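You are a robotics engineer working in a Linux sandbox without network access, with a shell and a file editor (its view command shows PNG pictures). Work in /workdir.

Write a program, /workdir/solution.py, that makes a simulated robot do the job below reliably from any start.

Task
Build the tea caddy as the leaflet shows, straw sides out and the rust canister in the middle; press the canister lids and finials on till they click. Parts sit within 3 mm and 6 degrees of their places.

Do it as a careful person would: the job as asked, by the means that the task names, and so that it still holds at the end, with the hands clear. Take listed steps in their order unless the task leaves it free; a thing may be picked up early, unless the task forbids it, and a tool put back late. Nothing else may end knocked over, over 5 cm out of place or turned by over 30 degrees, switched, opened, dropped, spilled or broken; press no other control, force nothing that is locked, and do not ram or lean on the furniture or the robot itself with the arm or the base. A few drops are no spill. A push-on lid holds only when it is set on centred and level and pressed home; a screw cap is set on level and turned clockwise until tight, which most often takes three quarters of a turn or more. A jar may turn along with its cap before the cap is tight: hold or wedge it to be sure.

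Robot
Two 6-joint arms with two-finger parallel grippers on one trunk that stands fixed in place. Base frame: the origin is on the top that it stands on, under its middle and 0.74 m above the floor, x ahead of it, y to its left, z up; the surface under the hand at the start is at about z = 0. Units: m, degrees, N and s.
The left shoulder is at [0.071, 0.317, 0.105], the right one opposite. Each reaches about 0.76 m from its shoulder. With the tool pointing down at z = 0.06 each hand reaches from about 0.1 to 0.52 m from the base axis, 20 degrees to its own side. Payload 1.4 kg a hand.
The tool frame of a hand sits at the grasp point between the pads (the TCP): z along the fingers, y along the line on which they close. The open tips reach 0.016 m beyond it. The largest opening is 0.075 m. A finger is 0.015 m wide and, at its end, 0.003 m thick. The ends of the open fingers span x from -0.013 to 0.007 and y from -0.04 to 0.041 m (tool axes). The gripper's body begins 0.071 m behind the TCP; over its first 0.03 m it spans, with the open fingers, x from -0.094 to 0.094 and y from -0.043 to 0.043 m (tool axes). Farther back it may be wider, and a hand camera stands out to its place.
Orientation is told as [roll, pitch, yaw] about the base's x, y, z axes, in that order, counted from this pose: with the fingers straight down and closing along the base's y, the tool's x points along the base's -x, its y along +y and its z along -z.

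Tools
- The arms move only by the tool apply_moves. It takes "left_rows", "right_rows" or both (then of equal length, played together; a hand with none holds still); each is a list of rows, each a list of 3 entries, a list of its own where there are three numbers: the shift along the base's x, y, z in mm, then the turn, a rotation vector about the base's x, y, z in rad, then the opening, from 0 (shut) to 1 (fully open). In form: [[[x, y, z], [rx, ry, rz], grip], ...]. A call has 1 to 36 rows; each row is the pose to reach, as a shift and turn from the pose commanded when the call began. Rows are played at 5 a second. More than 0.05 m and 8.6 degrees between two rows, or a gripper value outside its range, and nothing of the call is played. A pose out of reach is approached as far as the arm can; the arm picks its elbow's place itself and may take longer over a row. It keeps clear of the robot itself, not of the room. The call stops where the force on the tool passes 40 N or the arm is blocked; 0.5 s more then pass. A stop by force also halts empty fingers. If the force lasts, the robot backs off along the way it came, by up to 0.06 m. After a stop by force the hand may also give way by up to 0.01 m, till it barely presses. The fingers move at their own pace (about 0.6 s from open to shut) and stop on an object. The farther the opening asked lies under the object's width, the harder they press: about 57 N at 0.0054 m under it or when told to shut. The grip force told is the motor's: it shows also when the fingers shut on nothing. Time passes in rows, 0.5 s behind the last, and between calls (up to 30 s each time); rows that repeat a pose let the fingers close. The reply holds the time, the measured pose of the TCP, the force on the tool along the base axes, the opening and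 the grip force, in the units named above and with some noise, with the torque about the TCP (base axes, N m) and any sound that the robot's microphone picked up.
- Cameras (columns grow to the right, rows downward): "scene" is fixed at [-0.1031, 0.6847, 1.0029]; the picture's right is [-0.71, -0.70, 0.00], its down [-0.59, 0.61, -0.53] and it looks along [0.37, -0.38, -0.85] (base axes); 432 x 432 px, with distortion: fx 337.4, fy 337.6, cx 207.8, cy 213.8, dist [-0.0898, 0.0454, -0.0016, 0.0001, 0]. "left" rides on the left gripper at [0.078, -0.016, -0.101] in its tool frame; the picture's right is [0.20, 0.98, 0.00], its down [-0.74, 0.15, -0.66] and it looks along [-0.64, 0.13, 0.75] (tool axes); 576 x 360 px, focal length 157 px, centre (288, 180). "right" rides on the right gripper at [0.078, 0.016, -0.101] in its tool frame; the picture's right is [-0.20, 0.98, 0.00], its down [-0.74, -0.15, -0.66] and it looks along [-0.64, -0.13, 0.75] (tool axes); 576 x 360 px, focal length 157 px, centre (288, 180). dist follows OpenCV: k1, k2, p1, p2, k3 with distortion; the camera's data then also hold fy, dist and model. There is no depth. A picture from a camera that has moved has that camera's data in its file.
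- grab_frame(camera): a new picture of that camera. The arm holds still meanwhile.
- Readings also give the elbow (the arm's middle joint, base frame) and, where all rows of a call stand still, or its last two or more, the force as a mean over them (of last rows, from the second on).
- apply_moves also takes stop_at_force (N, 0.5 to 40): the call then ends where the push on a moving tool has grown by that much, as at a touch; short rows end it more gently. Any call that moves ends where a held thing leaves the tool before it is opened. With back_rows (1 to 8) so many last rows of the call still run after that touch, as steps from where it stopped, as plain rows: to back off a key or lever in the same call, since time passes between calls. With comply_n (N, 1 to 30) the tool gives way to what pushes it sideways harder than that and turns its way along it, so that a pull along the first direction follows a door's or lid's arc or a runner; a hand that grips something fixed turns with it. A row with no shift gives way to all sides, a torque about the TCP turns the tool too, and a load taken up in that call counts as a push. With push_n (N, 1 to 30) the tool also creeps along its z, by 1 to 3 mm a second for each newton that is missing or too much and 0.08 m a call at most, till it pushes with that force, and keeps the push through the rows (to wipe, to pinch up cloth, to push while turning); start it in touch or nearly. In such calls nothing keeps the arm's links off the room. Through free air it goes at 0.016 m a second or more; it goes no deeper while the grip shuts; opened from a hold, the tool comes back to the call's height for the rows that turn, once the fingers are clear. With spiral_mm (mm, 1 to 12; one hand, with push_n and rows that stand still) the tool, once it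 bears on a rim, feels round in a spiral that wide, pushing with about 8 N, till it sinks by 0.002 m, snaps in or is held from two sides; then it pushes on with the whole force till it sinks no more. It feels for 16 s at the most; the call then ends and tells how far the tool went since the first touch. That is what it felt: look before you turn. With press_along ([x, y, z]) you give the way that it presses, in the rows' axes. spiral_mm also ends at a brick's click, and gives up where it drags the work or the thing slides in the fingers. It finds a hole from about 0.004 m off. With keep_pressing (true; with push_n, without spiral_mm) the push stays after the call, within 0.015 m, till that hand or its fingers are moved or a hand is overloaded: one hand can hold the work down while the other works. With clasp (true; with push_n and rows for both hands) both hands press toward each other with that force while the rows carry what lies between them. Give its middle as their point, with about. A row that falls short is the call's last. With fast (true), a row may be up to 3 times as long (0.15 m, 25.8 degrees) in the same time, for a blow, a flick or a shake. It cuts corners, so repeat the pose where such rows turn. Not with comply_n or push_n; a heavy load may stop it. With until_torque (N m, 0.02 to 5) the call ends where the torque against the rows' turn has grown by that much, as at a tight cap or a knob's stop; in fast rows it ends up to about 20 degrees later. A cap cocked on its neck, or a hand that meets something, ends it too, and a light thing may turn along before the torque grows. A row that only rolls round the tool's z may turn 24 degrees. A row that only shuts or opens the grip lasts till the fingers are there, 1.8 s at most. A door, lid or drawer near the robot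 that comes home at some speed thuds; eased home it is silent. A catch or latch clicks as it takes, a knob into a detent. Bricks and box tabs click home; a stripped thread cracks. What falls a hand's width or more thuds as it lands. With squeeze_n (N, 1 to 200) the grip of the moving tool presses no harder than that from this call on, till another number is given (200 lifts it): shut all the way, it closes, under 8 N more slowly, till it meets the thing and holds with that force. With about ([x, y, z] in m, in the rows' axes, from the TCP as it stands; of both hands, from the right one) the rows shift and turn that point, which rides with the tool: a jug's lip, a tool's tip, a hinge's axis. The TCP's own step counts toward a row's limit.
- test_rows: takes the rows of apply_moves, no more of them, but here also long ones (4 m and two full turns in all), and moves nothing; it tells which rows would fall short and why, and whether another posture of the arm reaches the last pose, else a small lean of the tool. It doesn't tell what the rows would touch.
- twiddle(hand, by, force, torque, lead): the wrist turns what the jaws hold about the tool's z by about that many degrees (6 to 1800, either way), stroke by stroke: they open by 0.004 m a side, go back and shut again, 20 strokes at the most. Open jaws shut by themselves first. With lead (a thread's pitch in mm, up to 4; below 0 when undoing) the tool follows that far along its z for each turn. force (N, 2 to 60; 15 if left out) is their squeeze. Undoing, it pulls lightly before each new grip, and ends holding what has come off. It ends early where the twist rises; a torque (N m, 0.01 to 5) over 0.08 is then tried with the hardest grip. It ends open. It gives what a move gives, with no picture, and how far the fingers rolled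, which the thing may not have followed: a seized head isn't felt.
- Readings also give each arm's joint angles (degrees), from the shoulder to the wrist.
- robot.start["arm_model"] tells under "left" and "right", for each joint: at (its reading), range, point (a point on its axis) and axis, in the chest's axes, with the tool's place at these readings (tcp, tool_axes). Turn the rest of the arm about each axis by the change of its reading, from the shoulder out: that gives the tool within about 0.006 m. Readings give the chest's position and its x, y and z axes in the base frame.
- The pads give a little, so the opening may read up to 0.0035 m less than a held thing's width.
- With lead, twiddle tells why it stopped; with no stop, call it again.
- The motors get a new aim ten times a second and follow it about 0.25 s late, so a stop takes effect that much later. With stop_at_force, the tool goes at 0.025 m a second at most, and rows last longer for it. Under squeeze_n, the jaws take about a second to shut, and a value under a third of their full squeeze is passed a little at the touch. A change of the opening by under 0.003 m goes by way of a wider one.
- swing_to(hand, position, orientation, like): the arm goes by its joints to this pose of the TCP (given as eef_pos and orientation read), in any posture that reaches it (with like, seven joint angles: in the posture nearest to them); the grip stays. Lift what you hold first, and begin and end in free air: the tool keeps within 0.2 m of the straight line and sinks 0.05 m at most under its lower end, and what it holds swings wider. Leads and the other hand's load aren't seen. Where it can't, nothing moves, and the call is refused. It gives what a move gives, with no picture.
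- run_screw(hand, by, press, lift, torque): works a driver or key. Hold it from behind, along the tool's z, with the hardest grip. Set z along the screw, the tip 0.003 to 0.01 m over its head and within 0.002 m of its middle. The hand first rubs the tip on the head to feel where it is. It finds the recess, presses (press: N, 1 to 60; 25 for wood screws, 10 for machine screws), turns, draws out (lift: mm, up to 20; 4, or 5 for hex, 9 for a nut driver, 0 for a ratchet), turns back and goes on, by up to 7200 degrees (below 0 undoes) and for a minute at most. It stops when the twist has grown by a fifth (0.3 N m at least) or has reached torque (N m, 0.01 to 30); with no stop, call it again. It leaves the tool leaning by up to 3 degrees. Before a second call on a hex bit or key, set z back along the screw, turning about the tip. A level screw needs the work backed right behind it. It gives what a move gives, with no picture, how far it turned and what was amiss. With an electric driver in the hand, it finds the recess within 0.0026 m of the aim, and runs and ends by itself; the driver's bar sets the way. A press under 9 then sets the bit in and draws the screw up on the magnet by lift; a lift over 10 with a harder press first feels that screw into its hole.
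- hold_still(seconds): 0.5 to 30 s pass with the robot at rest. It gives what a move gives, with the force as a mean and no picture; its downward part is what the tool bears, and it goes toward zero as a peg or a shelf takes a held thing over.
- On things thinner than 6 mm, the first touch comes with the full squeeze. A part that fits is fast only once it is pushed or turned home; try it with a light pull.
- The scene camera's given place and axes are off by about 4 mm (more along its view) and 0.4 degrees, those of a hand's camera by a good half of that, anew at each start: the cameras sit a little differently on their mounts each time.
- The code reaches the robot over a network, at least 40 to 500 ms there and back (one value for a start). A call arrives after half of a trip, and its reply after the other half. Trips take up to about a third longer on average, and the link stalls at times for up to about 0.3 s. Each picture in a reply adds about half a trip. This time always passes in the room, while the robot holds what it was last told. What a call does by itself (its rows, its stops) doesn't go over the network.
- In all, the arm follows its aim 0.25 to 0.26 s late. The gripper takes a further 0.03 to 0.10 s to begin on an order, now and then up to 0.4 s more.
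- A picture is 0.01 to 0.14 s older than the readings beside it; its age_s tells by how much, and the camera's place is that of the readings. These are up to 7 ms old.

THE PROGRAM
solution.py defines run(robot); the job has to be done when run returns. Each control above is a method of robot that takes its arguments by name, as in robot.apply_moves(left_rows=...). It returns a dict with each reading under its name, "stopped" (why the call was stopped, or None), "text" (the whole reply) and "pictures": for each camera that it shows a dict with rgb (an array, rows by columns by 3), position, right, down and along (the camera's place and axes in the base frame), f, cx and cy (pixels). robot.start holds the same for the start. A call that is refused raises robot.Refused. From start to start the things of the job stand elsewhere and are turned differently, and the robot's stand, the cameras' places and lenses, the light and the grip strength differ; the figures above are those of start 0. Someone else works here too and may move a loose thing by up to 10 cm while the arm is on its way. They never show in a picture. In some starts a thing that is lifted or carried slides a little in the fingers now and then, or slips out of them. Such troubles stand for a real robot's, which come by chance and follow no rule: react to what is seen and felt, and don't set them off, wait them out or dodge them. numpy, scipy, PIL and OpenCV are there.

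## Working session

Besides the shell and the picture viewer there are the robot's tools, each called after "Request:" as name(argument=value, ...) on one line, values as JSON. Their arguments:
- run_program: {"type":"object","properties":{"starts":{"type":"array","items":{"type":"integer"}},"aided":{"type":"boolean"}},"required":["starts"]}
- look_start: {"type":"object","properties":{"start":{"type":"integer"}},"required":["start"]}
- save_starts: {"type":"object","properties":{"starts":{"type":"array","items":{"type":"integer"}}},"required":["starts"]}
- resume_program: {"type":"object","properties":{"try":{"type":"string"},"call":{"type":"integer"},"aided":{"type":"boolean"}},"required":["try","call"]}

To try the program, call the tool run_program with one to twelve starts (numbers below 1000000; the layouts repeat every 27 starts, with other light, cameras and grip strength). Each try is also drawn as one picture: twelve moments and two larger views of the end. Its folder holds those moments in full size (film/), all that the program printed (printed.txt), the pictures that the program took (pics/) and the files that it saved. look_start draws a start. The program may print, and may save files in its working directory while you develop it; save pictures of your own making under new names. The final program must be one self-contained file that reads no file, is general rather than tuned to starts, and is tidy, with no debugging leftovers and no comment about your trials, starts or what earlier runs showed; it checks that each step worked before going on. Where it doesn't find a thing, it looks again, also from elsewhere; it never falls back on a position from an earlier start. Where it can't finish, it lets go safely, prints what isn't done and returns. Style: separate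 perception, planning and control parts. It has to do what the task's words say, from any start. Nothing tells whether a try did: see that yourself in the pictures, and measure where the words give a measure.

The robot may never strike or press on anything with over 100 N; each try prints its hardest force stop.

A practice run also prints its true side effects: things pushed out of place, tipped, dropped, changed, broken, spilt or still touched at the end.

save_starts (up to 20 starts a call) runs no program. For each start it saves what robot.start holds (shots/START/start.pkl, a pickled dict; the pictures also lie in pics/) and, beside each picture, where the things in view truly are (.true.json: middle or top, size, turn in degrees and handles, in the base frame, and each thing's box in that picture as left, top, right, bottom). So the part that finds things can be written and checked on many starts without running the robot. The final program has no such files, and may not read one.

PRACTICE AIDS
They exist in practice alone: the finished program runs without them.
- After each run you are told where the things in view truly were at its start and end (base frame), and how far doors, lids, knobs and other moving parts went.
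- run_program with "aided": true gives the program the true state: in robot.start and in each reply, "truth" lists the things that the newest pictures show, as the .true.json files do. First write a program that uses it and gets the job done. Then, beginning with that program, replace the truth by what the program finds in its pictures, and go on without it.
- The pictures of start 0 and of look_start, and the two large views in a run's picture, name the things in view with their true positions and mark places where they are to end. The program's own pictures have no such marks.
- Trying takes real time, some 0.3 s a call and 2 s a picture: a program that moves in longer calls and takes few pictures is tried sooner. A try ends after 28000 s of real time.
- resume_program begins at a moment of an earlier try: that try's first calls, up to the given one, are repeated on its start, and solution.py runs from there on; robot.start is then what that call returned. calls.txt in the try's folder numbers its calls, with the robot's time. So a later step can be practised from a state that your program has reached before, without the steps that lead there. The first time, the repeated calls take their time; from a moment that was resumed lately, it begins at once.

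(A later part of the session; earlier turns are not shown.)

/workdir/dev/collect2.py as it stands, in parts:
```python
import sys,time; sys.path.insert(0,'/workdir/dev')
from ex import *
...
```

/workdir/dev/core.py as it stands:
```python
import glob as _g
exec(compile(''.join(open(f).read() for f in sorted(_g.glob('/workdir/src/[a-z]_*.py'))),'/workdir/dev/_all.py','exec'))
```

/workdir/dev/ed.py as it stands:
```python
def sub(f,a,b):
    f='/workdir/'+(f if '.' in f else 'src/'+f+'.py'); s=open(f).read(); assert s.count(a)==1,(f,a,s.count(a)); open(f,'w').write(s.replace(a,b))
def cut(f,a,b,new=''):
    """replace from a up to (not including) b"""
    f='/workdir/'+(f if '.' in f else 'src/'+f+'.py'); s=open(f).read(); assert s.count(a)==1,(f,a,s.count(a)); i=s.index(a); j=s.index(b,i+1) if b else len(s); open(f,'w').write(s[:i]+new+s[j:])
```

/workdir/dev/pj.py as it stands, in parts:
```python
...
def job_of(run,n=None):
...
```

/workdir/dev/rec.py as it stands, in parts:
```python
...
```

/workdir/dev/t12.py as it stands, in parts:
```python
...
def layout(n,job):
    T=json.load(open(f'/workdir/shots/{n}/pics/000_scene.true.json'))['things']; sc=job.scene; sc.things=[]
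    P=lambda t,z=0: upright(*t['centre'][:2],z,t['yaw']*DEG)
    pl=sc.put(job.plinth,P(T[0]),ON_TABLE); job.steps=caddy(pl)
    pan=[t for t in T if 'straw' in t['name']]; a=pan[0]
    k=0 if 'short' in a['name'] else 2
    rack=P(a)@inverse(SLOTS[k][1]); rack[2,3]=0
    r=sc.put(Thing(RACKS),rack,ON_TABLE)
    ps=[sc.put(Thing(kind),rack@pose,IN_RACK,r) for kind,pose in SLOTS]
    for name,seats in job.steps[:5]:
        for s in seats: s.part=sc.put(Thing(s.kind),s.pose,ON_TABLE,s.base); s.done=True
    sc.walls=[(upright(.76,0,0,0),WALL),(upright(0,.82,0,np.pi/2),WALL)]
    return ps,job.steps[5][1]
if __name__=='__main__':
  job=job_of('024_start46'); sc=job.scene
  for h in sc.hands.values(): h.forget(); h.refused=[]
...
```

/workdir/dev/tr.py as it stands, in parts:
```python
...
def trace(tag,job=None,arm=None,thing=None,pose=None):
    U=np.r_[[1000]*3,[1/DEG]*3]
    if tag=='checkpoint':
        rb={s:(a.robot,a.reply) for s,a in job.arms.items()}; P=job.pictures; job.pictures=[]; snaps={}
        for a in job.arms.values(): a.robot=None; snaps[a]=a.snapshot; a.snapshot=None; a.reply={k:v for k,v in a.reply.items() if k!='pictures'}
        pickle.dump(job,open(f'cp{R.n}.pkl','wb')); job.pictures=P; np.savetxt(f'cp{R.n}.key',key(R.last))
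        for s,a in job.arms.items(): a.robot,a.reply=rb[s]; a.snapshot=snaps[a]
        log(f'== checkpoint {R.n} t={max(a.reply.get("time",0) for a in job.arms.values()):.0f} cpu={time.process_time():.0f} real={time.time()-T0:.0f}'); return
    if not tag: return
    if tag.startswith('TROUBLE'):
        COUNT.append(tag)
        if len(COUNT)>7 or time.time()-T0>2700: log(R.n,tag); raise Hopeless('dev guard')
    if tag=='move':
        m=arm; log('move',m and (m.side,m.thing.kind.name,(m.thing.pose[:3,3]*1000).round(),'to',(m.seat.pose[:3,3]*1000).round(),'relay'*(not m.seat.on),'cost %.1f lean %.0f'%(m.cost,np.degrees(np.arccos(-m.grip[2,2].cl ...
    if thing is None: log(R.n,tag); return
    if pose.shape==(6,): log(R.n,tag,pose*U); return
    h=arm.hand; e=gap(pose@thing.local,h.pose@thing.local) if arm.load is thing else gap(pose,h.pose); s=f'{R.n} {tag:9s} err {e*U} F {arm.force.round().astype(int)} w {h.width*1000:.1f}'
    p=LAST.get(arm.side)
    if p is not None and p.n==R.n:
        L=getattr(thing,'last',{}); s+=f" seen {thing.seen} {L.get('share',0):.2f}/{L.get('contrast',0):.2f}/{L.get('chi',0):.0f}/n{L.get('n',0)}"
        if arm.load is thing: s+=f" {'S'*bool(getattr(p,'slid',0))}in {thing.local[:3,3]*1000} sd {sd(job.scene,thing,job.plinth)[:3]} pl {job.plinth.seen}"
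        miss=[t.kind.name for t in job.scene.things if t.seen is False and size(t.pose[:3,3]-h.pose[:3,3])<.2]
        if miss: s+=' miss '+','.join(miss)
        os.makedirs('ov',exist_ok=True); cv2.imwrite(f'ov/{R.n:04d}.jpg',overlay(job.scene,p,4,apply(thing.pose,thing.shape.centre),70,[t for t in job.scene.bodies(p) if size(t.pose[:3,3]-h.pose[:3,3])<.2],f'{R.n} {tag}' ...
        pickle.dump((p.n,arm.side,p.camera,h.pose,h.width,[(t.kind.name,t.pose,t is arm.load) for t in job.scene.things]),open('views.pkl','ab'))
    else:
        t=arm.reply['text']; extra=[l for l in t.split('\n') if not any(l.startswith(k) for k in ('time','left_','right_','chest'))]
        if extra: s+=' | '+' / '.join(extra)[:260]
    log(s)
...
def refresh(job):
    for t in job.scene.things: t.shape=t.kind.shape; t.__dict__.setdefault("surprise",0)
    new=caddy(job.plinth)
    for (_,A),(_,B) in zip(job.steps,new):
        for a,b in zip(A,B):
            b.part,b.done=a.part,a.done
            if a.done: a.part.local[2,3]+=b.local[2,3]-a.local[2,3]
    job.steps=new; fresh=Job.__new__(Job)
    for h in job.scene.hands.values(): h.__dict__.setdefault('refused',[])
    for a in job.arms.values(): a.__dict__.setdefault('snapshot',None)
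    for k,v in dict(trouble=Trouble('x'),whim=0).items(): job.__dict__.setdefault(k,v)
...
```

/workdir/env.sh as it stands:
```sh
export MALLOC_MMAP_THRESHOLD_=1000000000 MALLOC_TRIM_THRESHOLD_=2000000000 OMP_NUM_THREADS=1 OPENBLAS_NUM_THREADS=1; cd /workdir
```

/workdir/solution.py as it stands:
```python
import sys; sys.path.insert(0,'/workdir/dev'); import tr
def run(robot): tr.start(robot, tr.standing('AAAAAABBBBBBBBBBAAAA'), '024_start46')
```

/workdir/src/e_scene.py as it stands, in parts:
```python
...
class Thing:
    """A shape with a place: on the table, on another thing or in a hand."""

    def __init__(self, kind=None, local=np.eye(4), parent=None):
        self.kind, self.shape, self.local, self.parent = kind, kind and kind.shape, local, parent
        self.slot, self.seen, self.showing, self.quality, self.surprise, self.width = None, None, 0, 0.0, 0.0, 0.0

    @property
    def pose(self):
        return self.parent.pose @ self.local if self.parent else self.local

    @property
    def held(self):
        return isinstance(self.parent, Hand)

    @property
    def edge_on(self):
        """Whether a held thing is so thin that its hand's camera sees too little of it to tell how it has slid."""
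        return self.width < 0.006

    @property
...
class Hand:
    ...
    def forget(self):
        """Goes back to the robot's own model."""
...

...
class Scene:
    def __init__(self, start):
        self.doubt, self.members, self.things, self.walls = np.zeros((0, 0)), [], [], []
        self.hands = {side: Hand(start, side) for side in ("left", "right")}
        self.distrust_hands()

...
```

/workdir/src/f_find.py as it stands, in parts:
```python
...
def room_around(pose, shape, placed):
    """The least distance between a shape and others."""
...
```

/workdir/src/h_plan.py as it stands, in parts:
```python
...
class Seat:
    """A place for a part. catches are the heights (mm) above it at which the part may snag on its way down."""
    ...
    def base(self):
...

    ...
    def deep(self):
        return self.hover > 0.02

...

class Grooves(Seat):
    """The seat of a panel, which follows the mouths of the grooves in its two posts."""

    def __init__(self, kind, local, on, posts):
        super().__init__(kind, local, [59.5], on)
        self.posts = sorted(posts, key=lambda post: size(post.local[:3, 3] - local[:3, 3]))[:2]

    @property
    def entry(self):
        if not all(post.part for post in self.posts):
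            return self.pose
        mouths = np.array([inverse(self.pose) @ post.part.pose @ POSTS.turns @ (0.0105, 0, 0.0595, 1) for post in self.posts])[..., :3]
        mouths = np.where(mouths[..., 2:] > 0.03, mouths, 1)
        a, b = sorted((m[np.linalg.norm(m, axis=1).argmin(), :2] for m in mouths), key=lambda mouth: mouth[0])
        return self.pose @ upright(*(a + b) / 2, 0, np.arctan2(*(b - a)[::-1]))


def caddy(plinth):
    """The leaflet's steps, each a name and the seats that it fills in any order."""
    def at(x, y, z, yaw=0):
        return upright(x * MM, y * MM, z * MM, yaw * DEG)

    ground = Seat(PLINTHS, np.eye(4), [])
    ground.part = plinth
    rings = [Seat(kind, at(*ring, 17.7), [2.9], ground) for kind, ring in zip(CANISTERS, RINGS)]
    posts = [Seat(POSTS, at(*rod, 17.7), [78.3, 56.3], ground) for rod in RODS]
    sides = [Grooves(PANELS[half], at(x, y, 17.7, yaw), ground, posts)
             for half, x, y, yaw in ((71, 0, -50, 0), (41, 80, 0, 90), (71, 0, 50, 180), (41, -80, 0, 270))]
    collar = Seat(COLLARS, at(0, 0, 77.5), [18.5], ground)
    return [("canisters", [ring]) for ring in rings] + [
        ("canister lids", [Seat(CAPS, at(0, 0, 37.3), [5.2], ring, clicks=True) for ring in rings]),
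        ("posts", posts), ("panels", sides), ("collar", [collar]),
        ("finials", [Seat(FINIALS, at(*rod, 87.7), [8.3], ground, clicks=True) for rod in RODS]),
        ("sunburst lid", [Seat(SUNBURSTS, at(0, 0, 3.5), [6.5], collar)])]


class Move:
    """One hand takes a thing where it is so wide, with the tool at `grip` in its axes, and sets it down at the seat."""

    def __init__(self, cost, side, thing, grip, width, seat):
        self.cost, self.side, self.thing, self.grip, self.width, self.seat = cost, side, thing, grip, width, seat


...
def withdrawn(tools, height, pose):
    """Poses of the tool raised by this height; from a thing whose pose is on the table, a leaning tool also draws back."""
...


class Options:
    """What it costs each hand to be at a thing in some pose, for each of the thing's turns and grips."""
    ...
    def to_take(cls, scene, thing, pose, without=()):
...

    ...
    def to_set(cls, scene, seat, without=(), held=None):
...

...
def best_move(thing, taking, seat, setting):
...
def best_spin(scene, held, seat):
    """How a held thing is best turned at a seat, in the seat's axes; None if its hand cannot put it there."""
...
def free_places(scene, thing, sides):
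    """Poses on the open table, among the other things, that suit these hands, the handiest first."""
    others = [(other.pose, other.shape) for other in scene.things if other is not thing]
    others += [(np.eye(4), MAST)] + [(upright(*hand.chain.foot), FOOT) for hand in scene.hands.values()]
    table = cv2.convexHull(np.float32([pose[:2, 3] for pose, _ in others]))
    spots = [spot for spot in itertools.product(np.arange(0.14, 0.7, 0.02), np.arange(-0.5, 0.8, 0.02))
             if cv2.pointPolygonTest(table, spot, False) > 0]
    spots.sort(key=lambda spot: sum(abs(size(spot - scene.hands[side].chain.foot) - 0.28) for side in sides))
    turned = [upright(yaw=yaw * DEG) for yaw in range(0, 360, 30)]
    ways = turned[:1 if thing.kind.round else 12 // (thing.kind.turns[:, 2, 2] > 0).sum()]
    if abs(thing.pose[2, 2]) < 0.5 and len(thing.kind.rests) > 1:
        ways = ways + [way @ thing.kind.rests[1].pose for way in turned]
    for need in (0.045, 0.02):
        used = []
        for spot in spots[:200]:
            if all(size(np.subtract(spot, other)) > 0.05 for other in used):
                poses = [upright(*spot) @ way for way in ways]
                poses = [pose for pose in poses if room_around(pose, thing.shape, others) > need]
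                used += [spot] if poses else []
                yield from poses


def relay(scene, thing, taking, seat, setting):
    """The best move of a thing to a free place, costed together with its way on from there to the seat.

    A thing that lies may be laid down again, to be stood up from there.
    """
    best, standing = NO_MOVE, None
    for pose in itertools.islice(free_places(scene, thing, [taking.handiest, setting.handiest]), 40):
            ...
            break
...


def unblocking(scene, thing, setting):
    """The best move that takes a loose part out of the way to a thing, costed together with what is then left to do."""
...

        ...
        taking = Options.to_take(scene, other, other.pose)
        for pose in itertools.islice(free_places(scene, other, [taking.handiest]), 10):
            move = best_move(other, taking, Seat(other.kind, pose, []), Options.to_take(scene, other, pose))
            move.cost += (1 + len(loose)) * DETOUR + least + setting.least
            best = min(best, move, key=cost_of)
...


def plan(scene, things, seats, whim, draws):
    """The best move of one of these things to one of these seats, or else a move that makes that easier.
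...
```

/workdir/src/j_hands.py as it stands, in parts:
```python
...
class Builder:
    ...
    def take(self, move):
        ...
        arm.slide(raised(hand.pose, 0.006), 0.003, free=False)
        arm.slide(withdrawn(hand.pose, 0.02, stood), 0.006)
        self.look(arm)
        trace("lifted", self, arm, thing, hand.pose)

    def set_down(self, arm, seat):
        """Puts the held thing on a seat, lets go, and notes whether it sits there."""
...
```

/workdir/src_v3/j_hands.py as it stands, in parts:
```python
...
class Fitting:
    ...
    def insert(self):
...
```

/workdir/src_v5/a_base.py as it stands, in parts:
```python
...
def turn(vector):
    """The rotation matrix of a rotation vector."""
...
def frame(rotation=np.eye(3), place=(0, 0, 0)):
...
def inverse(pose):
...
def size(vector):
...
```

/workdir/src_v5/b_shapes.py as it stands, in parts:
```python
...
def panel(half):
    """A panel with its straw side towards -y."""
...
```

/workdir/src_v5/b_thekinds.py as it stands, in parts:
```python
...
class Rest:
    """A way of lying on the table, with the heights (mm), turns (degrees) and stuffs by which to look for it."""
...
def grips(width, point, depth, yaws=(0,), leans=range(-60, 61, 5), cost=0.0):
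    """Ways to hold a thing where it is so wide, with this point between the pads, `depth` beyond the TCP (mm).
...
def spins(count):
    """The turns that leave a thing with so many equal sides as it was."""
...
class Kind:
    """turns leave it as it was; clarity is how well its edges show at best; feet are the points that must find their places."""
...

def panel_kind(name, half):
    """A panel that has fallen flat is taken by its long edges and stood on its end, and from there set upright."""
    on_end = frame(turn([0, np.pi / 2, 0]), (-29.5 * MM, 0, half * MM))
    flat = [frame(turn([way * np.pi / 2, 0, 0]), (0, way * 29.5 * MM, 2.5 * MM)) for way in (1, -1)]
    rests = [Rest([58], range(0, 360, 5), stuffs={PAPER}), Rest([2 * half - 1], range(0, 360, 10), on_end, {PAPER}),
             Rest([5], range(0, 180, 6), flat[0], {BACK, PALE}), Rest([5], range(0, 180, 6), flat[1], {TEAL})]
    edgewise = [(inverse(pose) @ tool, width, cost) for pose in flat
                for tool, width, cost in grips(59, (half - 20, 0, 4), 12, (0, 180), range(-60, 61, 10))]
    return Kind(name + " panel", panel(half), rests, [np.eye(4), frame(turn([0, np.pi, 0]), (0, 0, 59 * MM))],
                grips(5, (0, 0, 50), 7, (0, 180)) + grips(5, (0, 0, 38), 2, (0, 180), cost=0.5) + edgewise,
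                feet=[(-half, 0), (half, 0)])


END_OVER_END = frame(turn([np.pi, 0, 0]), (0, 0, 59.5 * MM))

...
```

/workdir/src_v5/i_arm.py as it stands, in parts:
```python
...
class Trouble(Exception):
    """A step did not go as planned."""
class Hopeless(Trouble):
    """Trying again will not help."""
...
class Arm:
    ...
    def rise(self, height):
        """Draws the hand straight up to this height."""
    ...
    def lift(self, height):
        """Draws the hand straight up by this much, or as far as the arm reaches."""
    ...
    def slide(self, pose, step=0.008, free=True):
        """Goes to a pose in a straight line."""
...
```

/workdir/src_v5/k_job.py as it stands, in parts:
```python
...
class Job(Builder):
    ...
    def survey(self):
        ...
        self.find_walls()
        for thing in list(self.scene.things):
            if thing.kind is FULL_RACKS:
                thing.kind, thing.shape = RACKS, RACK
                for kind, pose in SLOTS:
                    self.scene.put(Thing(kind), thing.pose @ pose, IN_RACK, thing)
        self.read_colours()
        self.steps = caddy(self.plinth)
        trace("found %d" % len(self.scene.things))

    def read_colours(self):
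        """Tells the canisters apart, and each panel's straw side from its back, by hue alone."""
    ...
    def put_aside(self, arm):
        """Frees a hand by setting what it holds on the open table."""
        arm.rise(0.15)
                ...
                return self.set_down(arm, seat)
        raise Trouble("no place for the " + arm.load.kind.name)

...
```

View /workdir/v/a.png

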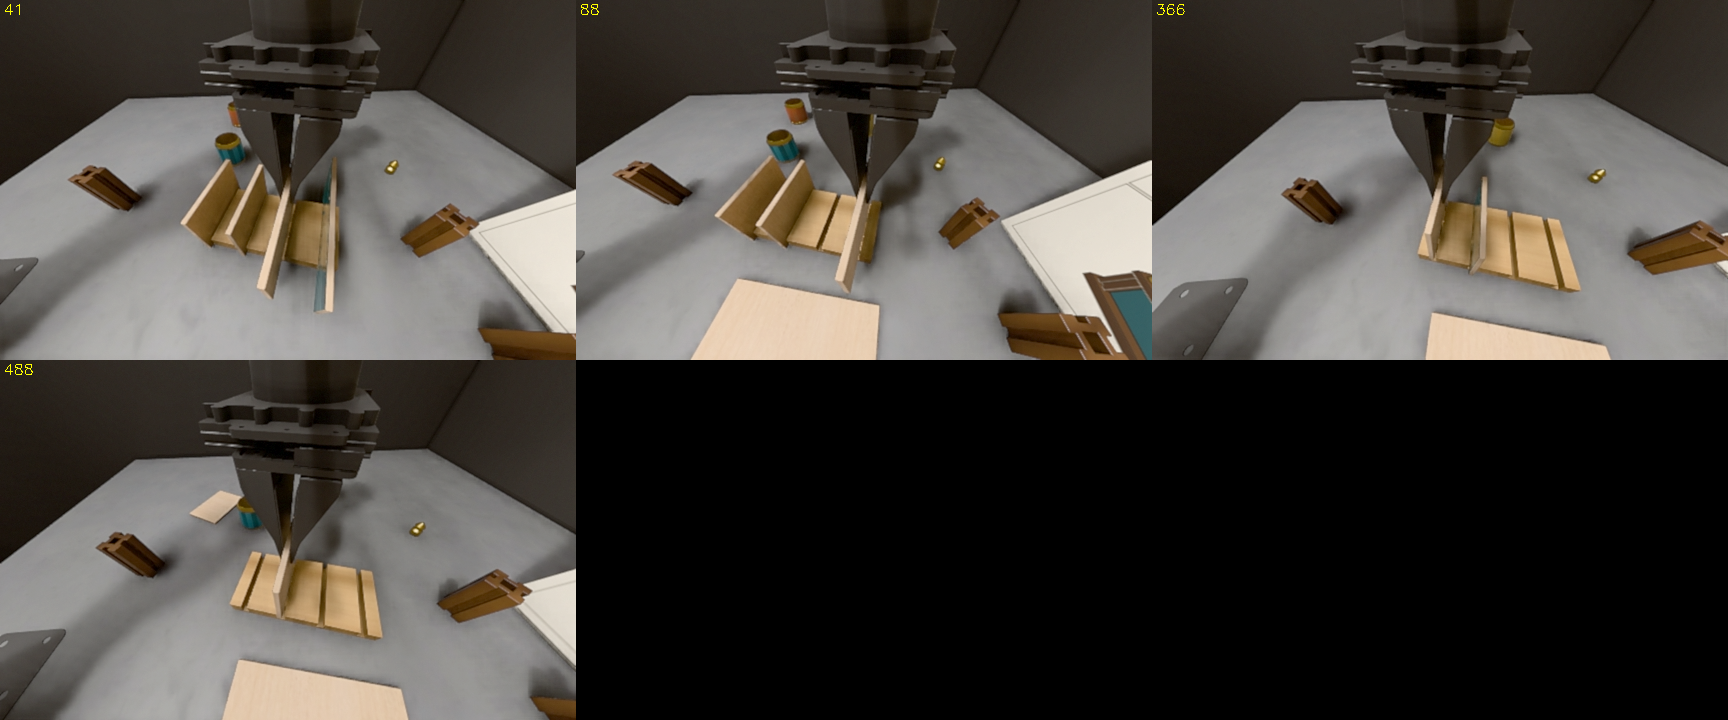

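```bash
cd /workdir; . env.sh; cat > /tmp/e.py <<'EOF'
import sys; sys.path.insert(0,'/workdir/dev')
from ed import *
cut('b_thekinds','def panel_kind','END_OVER_END','''def panel_kind(name, half):
    """A panel that has fallen flat is taken by its long edges, stood on its end in the rack, and set upright from there."""
    flat = [frame(turn([way * np.pi / 2, 0, 0]), (0, way * 29.5 * MM, 2.5 * MM)) for way in (1, -1)]
    rests = [Rest([58], range(0, 360, 5), stuffs={PAPER}),
             Rest([5], range(0, 180, 6), flat[0], {BACK, PALE}), Rest([5], range(0, 180, 6), flat[1], {TEAL})]
    edgewise = [(inverse(pose) @ tool, width, cost) for pose in flat
                for tool, width, cost in grips(59, (half - 20, 0, 4), 12, (0, 180), range(-60, 61, 5))]
    return Kind(name + " panel", panel(half), rests, [np.eye(4), frame(turn([0, np.pi, 0]), (0, 0, 59 * MM))],
                grips(5, (0, 0, 50), 7, (0, 180)) + grips(5, (0, 0, 38), 2, (0, 180), cost=0.5) + edgewise,
                feet=[(-half, 0), (half, 0)])


''')
cut('h_plan','class Grooves','class Move:','''class Grooves(Seat):
    """The seat of a panel, which follows the mouths of the grooves that its ends go into."""

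    def __init__(self, kind, local, on, posts):
        super().__init__(kind, local, [59.5], on)
        self.posts = [post for post in posts if size(post.local[:3, 3] - local[:3, 3]) < kind.feet.max() + 0.012]

    @property
    def entry(self):
        if not all(post.part for post in self.posts):
            return self.pose
        mouths = np.array([inverse(self.pose) @ post.part.pose @ POSTS.turns @ (0.0105, 0, 0.0595, 1) for post in self.posts])[..., :3]
        mouths = np.where(mouths[..., 2:] > 0.03, mouths, 1)
        mouths = [m[np.linalg.norm(m, axis=1).argmin(), :2] for m in mouths]
        if len(mouths) == 1:
            mouths.append(mouths[0] - (2 * np.sign(mouths[0][0]) * (self.kind.feet.max() - 0.002), 0))
        a, b = sorted(mouths, key=lambda mouth: mouth[0])
        return self.pose @ upright(*(a + b) / 2, 0, np.arctan2(*(b - a)[::-1]))


def filled_by(thing):
    seat = Seat(thing.kind, np.eye(4), [])
    seat.part = thing
    return seat


def at(x, y, z, yaw=0):
    return upright(x * MM, y * MM, z * MM, yaw * DEG)


def caddy(plinth, rack):
    """The leaflet's steps, each a name and the seats that it fills in any order; and the stands for panels.

    A stand keeps a panel from falling over while it is taken anew: a slot of the rack, or a groove for one end.
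    """
    ground, board = filled_by(plinth), filled_by(rack)
    rings = [Seat(kind, at(*ring, 17.7), [2.9], ground) for kind, ring in zip(CANISTERS, RINGS)]
    posts = [Seat(POSTS, at(*rod, 17.7), [78.3, 56.3], ground) for rod in RODS]
    ends = [Grooves(PANELS[41], at(x, 0, 17.7, yaw), ground, posts) for x, yaw in ((80, 90), (-80, 270))]
    sides = [Grooves(PANELS[71], at(0, y, 17.7, yaw), ground, posts) for y, yaw in ((-50, 0), (50, 180))]
    collar = Seat(COLLARS, at(0, 0, 77.5), [18.5], ground)
    steps = [("canisters", [ring]) for ring in rings] + [
        ("canister lids", [Seat(CAPS, at(0, 0, 37.3), [5.2], ring, clicks=True) for ring in rings]),
        ("posts", posts), ("short panels", ends), ("long panels", sides), ("collar", [collar]),
        ("finials", [Seat(FINIALS, at(*rod, 87.7), [8.3], ground, clicks=True) for rod in RODS]),
        ("sunburst lid", [Seat(SUNBURSTS, at(0, 0, 3.5), [6.5], collar)])]
    stands = [Grooves(PANELS[41], at(30 * i, 50 * j, 17.7, yaw), ground, posts) for i, j in CORNERS for yaw in (0, 180)]
    for half, kind in PANELS.items():
        for way in (np.eye(4), frame(turn([0, np.pi / 2, 0]), (-29.5 * MM, 0, half * MM))):
            stands += [Seat(kind, slot @ spin @ way, [11.2], board) for _, slot in SLOTS for spin in spins(2)]
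    return steps, stands


''')
sub('h_plan','''    if abs(thing.pose[2, 2]) < 0.5 and len(thing.kind.rests) > 1:
        ways = ways + [way @ thing.kind.rests[1].pose for way in turned]
''','''    ways = ways * (thing.kind not in PANELS.values())
    if abs(thing.pose[2, 2]) < 0.5 or not ways:
        ways += [way @ rest.pose for rest in thing.kind.rests[1:] for way in turned]
''')
cut('h_plan','def relay(','def unblocking','''def stops(scene, thing, sides):
    """Seats where a thing may be left for a while: the vacant stands that suit it, then free places."""
    others = [(other.pose, other.shape) for other in scene.things if other is not thing and other.kind in PANELS.values()]
    for stand in scene.stands:
        if stand.kind is thing.kind and (stand.upright or abs(thing.pose[2, 2]) < 0.5):
            if room_around(stand.pose, thing.shape, others) > 0.01:
                yield stand
    for pose in free_places(scene, thing, sides):
        yield Seat(thing.kind, pose, [])


def relay(scene, thing, taking, seat, setting):
    """The best move of a thing to a stop, costed together with its way on from there to the seat.

    A thing that lies may need several stops before it stands.
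    """
    best, known = NO_MOVE, []
    for stop in itertools.islice(stops(scene, thing, [taking.handiest, setting.handiest]), 48):
        if not stop.upright and abs(thing.pose[2, 2]) > 0.5:
            break
        leaving = Options.to_take(scene, thing, stop.pose)
        coming = Options.to_set(scene, stop, [thing]) if stop.on else leaving
        ways_on = [(seat, setting, -DETOUR)] + known * (not stop.upright)
        onward = min(best_move(thing, leaving, there, options).cost + DETOUR + rest for there, options, rest in ways_on)
        known.append((stop, coming, onward))
        move = best_move(thing, taking, stop, coming)
        move.cost += DETOUR + onward
        best = min(best, move, key=cost_of)
        if best.cost < taking.least + DETOUR + setting.least + 1.5:
            break
    return best


''')
sub('h_plan','''        for pose in itertools.islice(free_places(scene, other, [taking.handiest]), 10):
            move = best_move(other, taking, Seat(other.kind, pose, []), Options.to_take(scene, other, pose))
''','''        for stop in itertools.islice(stops(scene, other, [taking.handiest]), 10):
            move = best_move(other, taking, stop, Options.to_take(scene, other, stop.pose))
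''')
sub('h_plan','''    @property
    def deep(self):''','''    @property
    def upright(self):
        return self.local[2, 2] > 0.5

    @property
    def deep(self):''')
sub('h_plan','return self.hover > 0.02','return self.hover > 0.016')
sub('e_scene','self.doubt, self.members, self.things, self.walls = np.zeros((0, 0)), [], [], []','self.doubt, self.members, self.things, self.walls, self.stands = np.zeros((0, 0)), [], [], [], []')
sub('k_job','''        for thing in list(self.scene.things):
            if thing.kind is FULL_RACKS:
                thing.kind, thing.shape = RACKS, RACK
                for kind, pose in SLOTS:
                    self.scene.put(Thing(kind), thing.pose @ pose, IN_RACK, thing)
        self.read_colours()
        self.steps = caddy(self.plinth)
''','''        rack = next((thing for thing in self.scene.things if thing.kind is FULL_RACKS), None)
        if rack is None:
            raise Hopeless("the rack of panels is nowhere to be seen")
        rack.kind, rack.shape = RACKS, RACK
        for kind, pose in SLOTS:
            self.scene.put(Thing(kind), rack.pose @ pose, IN_RACK, rack)
        self.read_colours()
        self.steps, self.scene.stands = caddy(self.plinth, rack)
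''')
cut('k_job','        """Frees a hand by setting','        raise Trouble("no place for','''        """Frees a hand by setting what it holds on a stand or on the open table."""
        arm.rise(0.15)
        for seat in itertools.islice(stops(self.scene, arm.load, [arm.side]), 60):
            if best_spin(self.scene, arm.load, seat) is not None:
                return self.set_down(arm, seat)
''')
sub('j_hands','''        arm.slide(withdrawn(hand.pose, 0.02, stood), 0.006)
''','''        arm.slide(withdrawn(hand.pose, 0.02, stood), 0.006)
        if stood[2, 3] > 0.01:  # From the plinth it must come straight up, past the rods.
            arm.lift(0.06)
''')
sub('dev/tr.py','''    new=caddy(job.plinth)
    for (_,A),(_,B) in zip(job.steps,new):
        for a,b in zip(A,B):
            b.part,b.done=a.part,a.done
            if a.done: a.part.local[2,3]+=b.local[2,3]-a.local[2,3]
''','''    new,job.scene.stands=caddy(job.plinth,[t for t in job.scene.things if t.kind is RACKS][0])
    old=[a for _,A in job.steps for a in A]
    for _,B in new:
        for b in B:
            a=min([a for a in old if a.kind is b.kind],key=lambda a:size(a.local[:3,3]-b.local[:3,3])+(size(a.on.local[:3,3]-b.on.local[:3,3])))
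            b.part,b.done=a.part,a.done
''')
sub('dev/tr.py',"'relay'*(not m.seat.on)","'relay'*(not any(m.seat in A for _,A in job.steps))")
sub('dev/t12.py','job.steps=caddy(pl)','pass')
sub('dev/t12.py',"    ps=[sc.put","    job.steps,sc.stands=caddy(pl,r)\n    ps=[sc.put")
sub('dev/t12.py','return ps,job.steps[5][1]','return ps,job.steps[5][1]+job.steps[6][1]')
EOF
python /tmp/e.py; cat > dev/t15.py <<'EOF'
# panel planning in all layouts, optionally with one fallen flat
from t12 import *
job=job_of('024_start46'); sc=job.scene; rng=np.random.default_rng(3)
for h in sc.hands.values(): h.forget(); h.refused=[]
for n in eval(sys.argv[1]):
    ps,_=layout(n,job); o=[]; t0=time.time(); used=[]
    if len(sys.argv)>2:
        t=ps[n%4]; spot=rng.uniform((.15,-.1),(.5,.05)); sc.put(t,upright(*spot,0,rng.uniform(0,6.3))@t.kind.rests[1+rng.integers(2)].pose,ON_TABLE); o.append(t.kind.name[:5]+str(spot.round(2)))
    for name,seats in job.steps[5:7]:
        seats=list(seats)
        while seats and len(o)<12:
            m=plan(sc,[p for p in ps if p not in used and p.kind is seats[0].kind],seats,0,job.draws)
            if m is None: o.append('FAIL'); break
            l1=np.degrees(np.arccos(-(m.thing.pose@m.grip)[2,2].clip(-1,1)))
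            k='' if m.seat in seats else 'table' if not m.seat.on else ('rack' if m.seat.base.kind is RACKS else 'groove')+'|'*(not m.seat.upright)
            o.append(f"{m.side[0]}{l1:.0f}{k}:{m.cost:.0f}")
            sc.put(m.thing,m.seat.pose,ON_TABLE,m.seat.base)
            if m.seat in seats: seats.remove(m.seat); used.append(m.thing)
        o.append('/')
    print(n,'%.0fs'%(time.time()-t0),*o,flush=True)
EOF
cd dev; python t15.py 'range(27)' > /tmp/a.txt 2>&1 & cd /workdir/dev; timeout 550 python t15.py 'range(14)' flat > /tmp/b.txt 2>&1; wait; cat /tmp/a.txt /tmp/b.txt
```

```text
0 1s l0:2 l5:3 / l5:0 l5:1 /
1 2s l0:2 l5groove:6 l5:2 / l5:0 l5:1 /
2 2s l0:2 l0:2 / l0:0 l5:2 /
3 2s l0:2 l5groove:5 l5:2 / l0:0 l5:1 /
4 2s l5:2 l5:2 / l0:1 l5:1 /
5 4s l0:2 l10:7 / l0:0 l30rack:18 l0:0 /
6 2s l0:2 l0groove:5 l5:2 / l5:0 l5:1 /
7 2s l5:2 l0groove:6 l5:2 / l5:1 l10:1 /
8 2s l0:2 l0:2 / l5:0 l0:0 /
9 2s l0:2 l0groove:5 l0:2 / l0:0 l5:1 /
10 1s l5:2 l10groove:6 l5:2 / l0:0 l5:1 /
11 1s l0:2 l0groove:5 l5:2 / l5:0 l0:0 /
12 1s l5:2 l5:3 / l0:0 l0:1 /
13 1s l0:2 l0:3 / l5:0 l0:1 /
14 1s l0:2 l0:3 / l0:0 l0:1 /
15 1s l0:2 l5:4 / l0:0 l0:2 /
16 1s l0:2 l5:2 / l0:0 l0:0 /
17 1s l5:2 l5:3 / l0:0 l0:0 /
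18 1s l10:2 l10groove:6 l5:2 / l10:1 l10:3 /
19 1s l0:2 l20:6 / l5:0 l0:4 /
20 1s l0:2 l5:4 / l0:0 l5:1 /
21 1s l0:2 l0:3 / l5:1 l5:1 /
22 1s l0:2 l15:6 / l5:0 l0:3 /
23 1s l10:2 l5:3 / l0:0 l5:1 /
24 1s l0:2 l0groove:5 l5:2 / l5:0 l0:1 /
25 1s l0:2 l5:4 / l0:0 l0:1 /
26 1s l0:2 l5:4 / l0:0 l0:1 /
0 17s short[ 0.2 -0.1] l0:2 l45rack|:36 l60rack:17 l0:3 / l5:0 l5:1 /
1 30s short[ 0.2 -0.0] l0:2 l0table:32 l45rack|:29 l60rack:14 l5:2 / l5:0 l5:1 /
2 14s long [0.2 0.0] l0:2 l0:2 / l0:0 l40rack|:36 l55rack:15 l5:2 /
3 14s long [ 0.3 -0.0] l0:2 l5groove:5 l5:2 / l0:0 l45rack|:26 l55:10 /
4 26s short[0.4 0.0] l5:2 l0table:37 l35rack|:34 l45:15 / l0:1 l5:1 /
5 16s short[ 0.4 -0.1] l0:2 l45rack|:44 l40rack:29 l5:3 / l0:0 l30rack:18 l0:0 /
6 16s long [ 0.5 -0.1] l0:2 l0groove:5 l5:2 / l5:0 l45rack|:32 l60rack:16 l5:1 /
7 15s long [ 0.3 -0.0] l5:2 l0groove:6 l5:2 / l5:1 l45rack|:34 l50rack:17 l5:1 /
8 39s short[0.2 0.0] l0:2 l0table:39 l35rack|:35 l50rack:17 l0:2 / l5:0 l0:0 /
9 17s short[0.4 0.0] l0:2 l45rack|:37 l60rack:16 l0:2 / l0:0 l5:1 /
10 13s long [ 0.4 -0.1] l5:2 l10groove:6 l5:2 / l0:0 l45rack|:26 l60:9 /
11 16s long [0.2 0.0] l0:2 l0groove:5 l5:2 / l5:0 l45rack|:37 l60:21 /
12 13s short[0.4 0.0] l5:2 l45rack|:32 l55rack:15 l5:3 / l0:0 l0:1 /
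13 6s short[ 0.5 -0.1] l0:2 FAIL / l5:0 l0:1 /
```

```bash
. /workdir/env.sh; cd /workdir; cp /tmp/runner.py solution.py; cat solution.py; ls; wc -l src/*.py; cat dev/tr.py
```

```text
import sys; sys.path.insert(0,'/workdir/dev'); import tr
def run(robot): tr.start(robot)
dev
env.sh
pics
runs
shots
solution.py
src
src_v2
src_v3
src_v4
src_v5
start0
stats.py
v
vr.py
vv.py
   268 src/a_base.py
    83 src/b_shapes.py
    96 src/b_thekinds.py
    71 src/c_kin.py
   196 src/d_see.py
   288 src/e_scene.py
   162 src/f_find.py
   149 src/g_room.py
   294 src/h_plan.py
   156 src/i_arm.py
   256 src/j_hands.py
   243 src/k_job.py
  2262 total
# tracing, recording and checkpoints for development runs
import glob,core,pickle,copyreg,time,os,numpy as np,cv2,traceback
from core import *
from rec import Rec,log
from dv import overlay
np.set_printoptions(linewidth=220,suppress=True,precision=1,floatmode='fixed')
KINDS={k.name:k for k in [v for v in vars(core).values() if isinstance(v,Kind)]+CANISTERS+list(PANELS.values())}
def kind_named(n): return KINDS[n]
copyreg.pickle(Kind,lambda k:(kind_named,(k.name,)))
R=None; LAST={}; COUNT=[]
_look=Arm.look
def look(self): p=_look(self); LAST[self.side]=p; p.n=R.n; return p
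Arm.look=look
def sd(sc,a,b):
    n=len(sc.doubt); J=np.linalg.solve(pivot(a.pose[:3,3]),a.sway(n)-b.sway(n)); return np.sqrt(np.diag(J@sc.doubt@J.T))*np.r_[[1000]*3,[1/DEG]*3]
def trace(tag,job=None,arm=None,thing=None,pose=None):
    U=np.r_[[1000]*3,[1/DEG]*3]
    if tag=='checkpoint':
        rb={s:(a.robot,a.reply) for s,a in job.arms.items()}; P=job.pictures; job.pictures=[]; snaps={}
        for a in job.arms.values(): a.robot=None; snaps[a]=a.snapshot; a.snapshot=None; a.reply={k:v for k,v in a.reply.items() if k!='pictures'}
        pickle.dump(job,open(f'cp{R.n}.pkl','wb')); job.pictures=P; np.savetxt(f'cp{R.n}.key',key(R.last))
        for s,a in job.arms.items(): a.robot,a.reply=rb[s]; a.snapshot=snaps[a]
        log(f'== checkpoint {R.n} t={max(a.reply.get("time",0) for a in job.arms.values()):.0f} cpu={time.process_time():.0f} real={time.time()-T0:.0f}'); return
    if not tag: return
    if tag.startswith('TROUBLE'):
        COUNT.append(tag)
        if len(COUNT)>7 or time.time()-T0>2700: log(R.n,tag); raise Hopeless('dev guard')
    if tag=='move':
        m=arm; log('move',m and (m.side,m.thing.kind.name,(m.thing.pose[:3,3]*1000).round(),'to',(m.seat.pose[:3,3]*1000).round(),'relay'*(not any(m.seat in A for _,A in job.steps)),'cost %.1f lean %.0f'%(m.cost,np.degrees(np.arccos(-m.grip[2,2].clip(-1,1)))))); return
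    if thing is None: log(R.n,tag); return
    if pose.shape==(6,): log(R.n,tag,pose*U); return
    h=arm.hand; e=gap(pose@thing.local,h.pose@thing.local) if arm.load is thing else gap(pose,h.pose); s=f'{R.n} {tag:9s} err {e*U} F {arm.force.round().astype(int)} w {h.width*1000:.1f}'
    p=LAST.get(arm.side)
    if p is not None and p.n==R.n:
        L=getattr(thing,'last',{}); s+=f" seen {thing.seen} {L.get('share',0):.2f}/{L.get('contrast',0):.2f}/{L.get('chi',0):.0f}/n{L.get('n',0)}"
        if arm.load is thing: s+=f" {'S'*bool(getattr(p,'slid',0))}in {thing.local[:3,3]*1000} sd {sd(job.scene,thing,job.plinth)[:3]} pl {job.plinth.seen}"
        miss=[t.kind.name for t in job.scene.things if t.seen is False and size(t.pose[:3,3]-h.pose[:3,3])<.2]
        if miss: s+=' miss '+','.join(miss)
        os.makedirs('ov',exist_ok=True); cv2.imwrite(f'ov/{R.n:04d}.jpg',overlay(job.scene,p,4,apply(thing.pose,thing.shape.centre),70,[t for t in job.scene.bodies(p) if size(t.pose[:3,3]-h.pose[:3,3])<.2],f'{R.n} {tag}'),[1,92])
        pickle.dump((p.n,arm.side,p.camera,h.pose,h.width,[(t.kind.name,t.pose,t is arm.load) for t in job.scene.things]),open('views.pkl','ab'))
    else:
        t=arm.reply['text']; extra=[l for l in t.split('\n') if not any(l.startswith(k) for k in ('time','left_','right_','chest'))]
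        if extra: s+=' | '+' / '.join(extra)[:260]
    log(s)
core.trace=trace
def key(r): return 1000*(np.r_[[*r['pictures'].values()][0]['position'],[*r['pictures'].values()][0]['along']] if 'taken' in r else np.r_[r['left_eef_pos'],r['right_eef_pos']])
def refresh(job):
    for t in job.scene.things: t.shape=t.kind.shape; t.__dict__.setdefault("surprise",0)
    new,job.scene.stands=caddy(job.plinth,[t for t in job.scene.things if t.kind is RACKS][0])
    old=[a for _,A in job.steps for a in A]
    for _,B in new:
        for b in B:
            a=min([a for a in old if a.kind is b.kind],key=lambda a:size(a.local[:3,3]-b.local[:3,3])+(size(a.on.local[:3,3]-b.on.local[:3,3])))
            b.part,b.done=a.part,a.done
    job.steps=new; fresh=Job.__new__(Job)
    for h in job.scene.hands.values(): h.__dict__.setdefault('refused',[])
    for a in job.arms.values(): a.__dict__.setdefault('snapshot',None)
    for k,v in dict(trouble=Trouble('x'),whim=0).items(): job.__dict__.setdefault(k,v)
def start(robot,then=None,run='*'):
    global R,T0
    R=Rec(robot); T0=time.time()
    try:
        if robot.start.get('time',9)>1:
            ns=sorted(glob.glob(f'/workdir/runs/{run}/cp*.key'),reverse=True); f=min(ns,key=lambda f:round(size(np.loadtxt(f)-key(robot.start)),1))
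            log('resuming',f); job=pickle.load(open(f[:-3]+'pkl','rb')); R.n=int(f.split('/cp')[1][:-4]); refresh(job)
            for a in job.arms.values(): a.robot=R
        else: job=Job(R)
        try:
            if not job.steps: job.survey()
            (then or Job.build)(job)
        except Trouble as e: log('GAVE UP',e)
        job.clear_away(); log('undone',job.left_undone()); print('undone',job.left_undone())
    except Exception: log(traceback.format_exc()); print(traceback.format_exc()[-300:])
_li=Lost.__init__
Lost.__init__=lambda self,thing: Exception.__init__(self,thing) if isinstance(thing,str) else _li(self,thing)
def some(k):
    def then(job):
        n=k
        for _,seats in job.steps:
            while n and not all(s.done for s in seats): job.fill_one([s for s in seats if not s.done]); n-=1
    return then

def dropping(spots,k=1):
    """drop the next parts over these spots (None: a free place), then go on"""
    def then(job):
        orig=Job.set_down; left=list(spots); seen=[]
        def sd(self,arm,seat):
            if not left or arm.load in seen: return orig(self,arm,seat)
            spot=left.pop(0); seen.append(arm.load)
            if spot is None: spot=next(free_places(self.scene,arm.load,[arm.side]))[:2,3]
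            elif isinstance(spot,str): spot=apply(self.plinth.pose,eval(spot))[:2]
            tool=arm.hand.pose.copy(); a=np.arctan2(*(spot-arm.hand.chain.foot)[::-1])-np.arctan2(*(tool[:2,3]-arm.hand.chain.foot)[::-1])
            tool=frame(turn([0,0,a])@tool[:3,:3],(*spot,0.1)); arm.reach(tool,0.17); log(R.n,'DROP at',arm.load.pose[:3,3]*1000)
            arm.opening=OPEN; arm.play([arm.aim,arm.aim+np.r_[.04,0,0,0,0,0],arm.aim+np.r_[.08,0,0,0,0,0]]); arm.grip(0)
        Job.set_down=sd; some(k)(job)
    return then

def standing(modes):
    def then(job):
        orig=Arm.open_around; arm=job.arms['left']; sc=job.scene; mode=[None]
        def oa(self,width):
            if mode[0]!='A':
                self.opening=width+2.6*MM; self.play([self.hand.angles+self.droop]*2)
                p=job.look(self); trace('narrow',job,self,cur[0],self.hand.pose)
            orig(self,width)
            p=job.look(self); trace('wide',job,self,cur[0],self.hand.pose)
        Arm.open_around=oa; cur=[None]
        P=sorted([t for t in sc.things if t.kind in PANELS.values()],key=lambda t:-t.shape.radius); todo=list(modes); rng=np.random.default_rng(1)
        for t in P:
            cur[0]=t
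            while todo:
                mode[0]=todo.pop(0)
                places=[p for p in itertools.islice(free_places(sc,t,['left']),60)]; rng.shuffle(places); tk=Options.to_take(sc,t,t.pose); tk.costs['right'][:]=np.inf
                ms=[best_move(t,tk,Seat(t.kind,p,[]),Options.to_take(sc,t,p)) for p in places[:8]]; m=min(ms,key=cost_of); trace('move',job,m)
                job.take(m); job.set_down(arm,m.seat); log('RESULT',mode[0],t.kind.name,t.seen,round(t.quality,2))
                if not t.seen and t.quality<.4: sc.put(t,t.pose,ON_TABLE); t.shape=Shape([Block(PALE,0,6,square(75,62))]); t.kind=Kind('flat',t.shape); break
    return then
```

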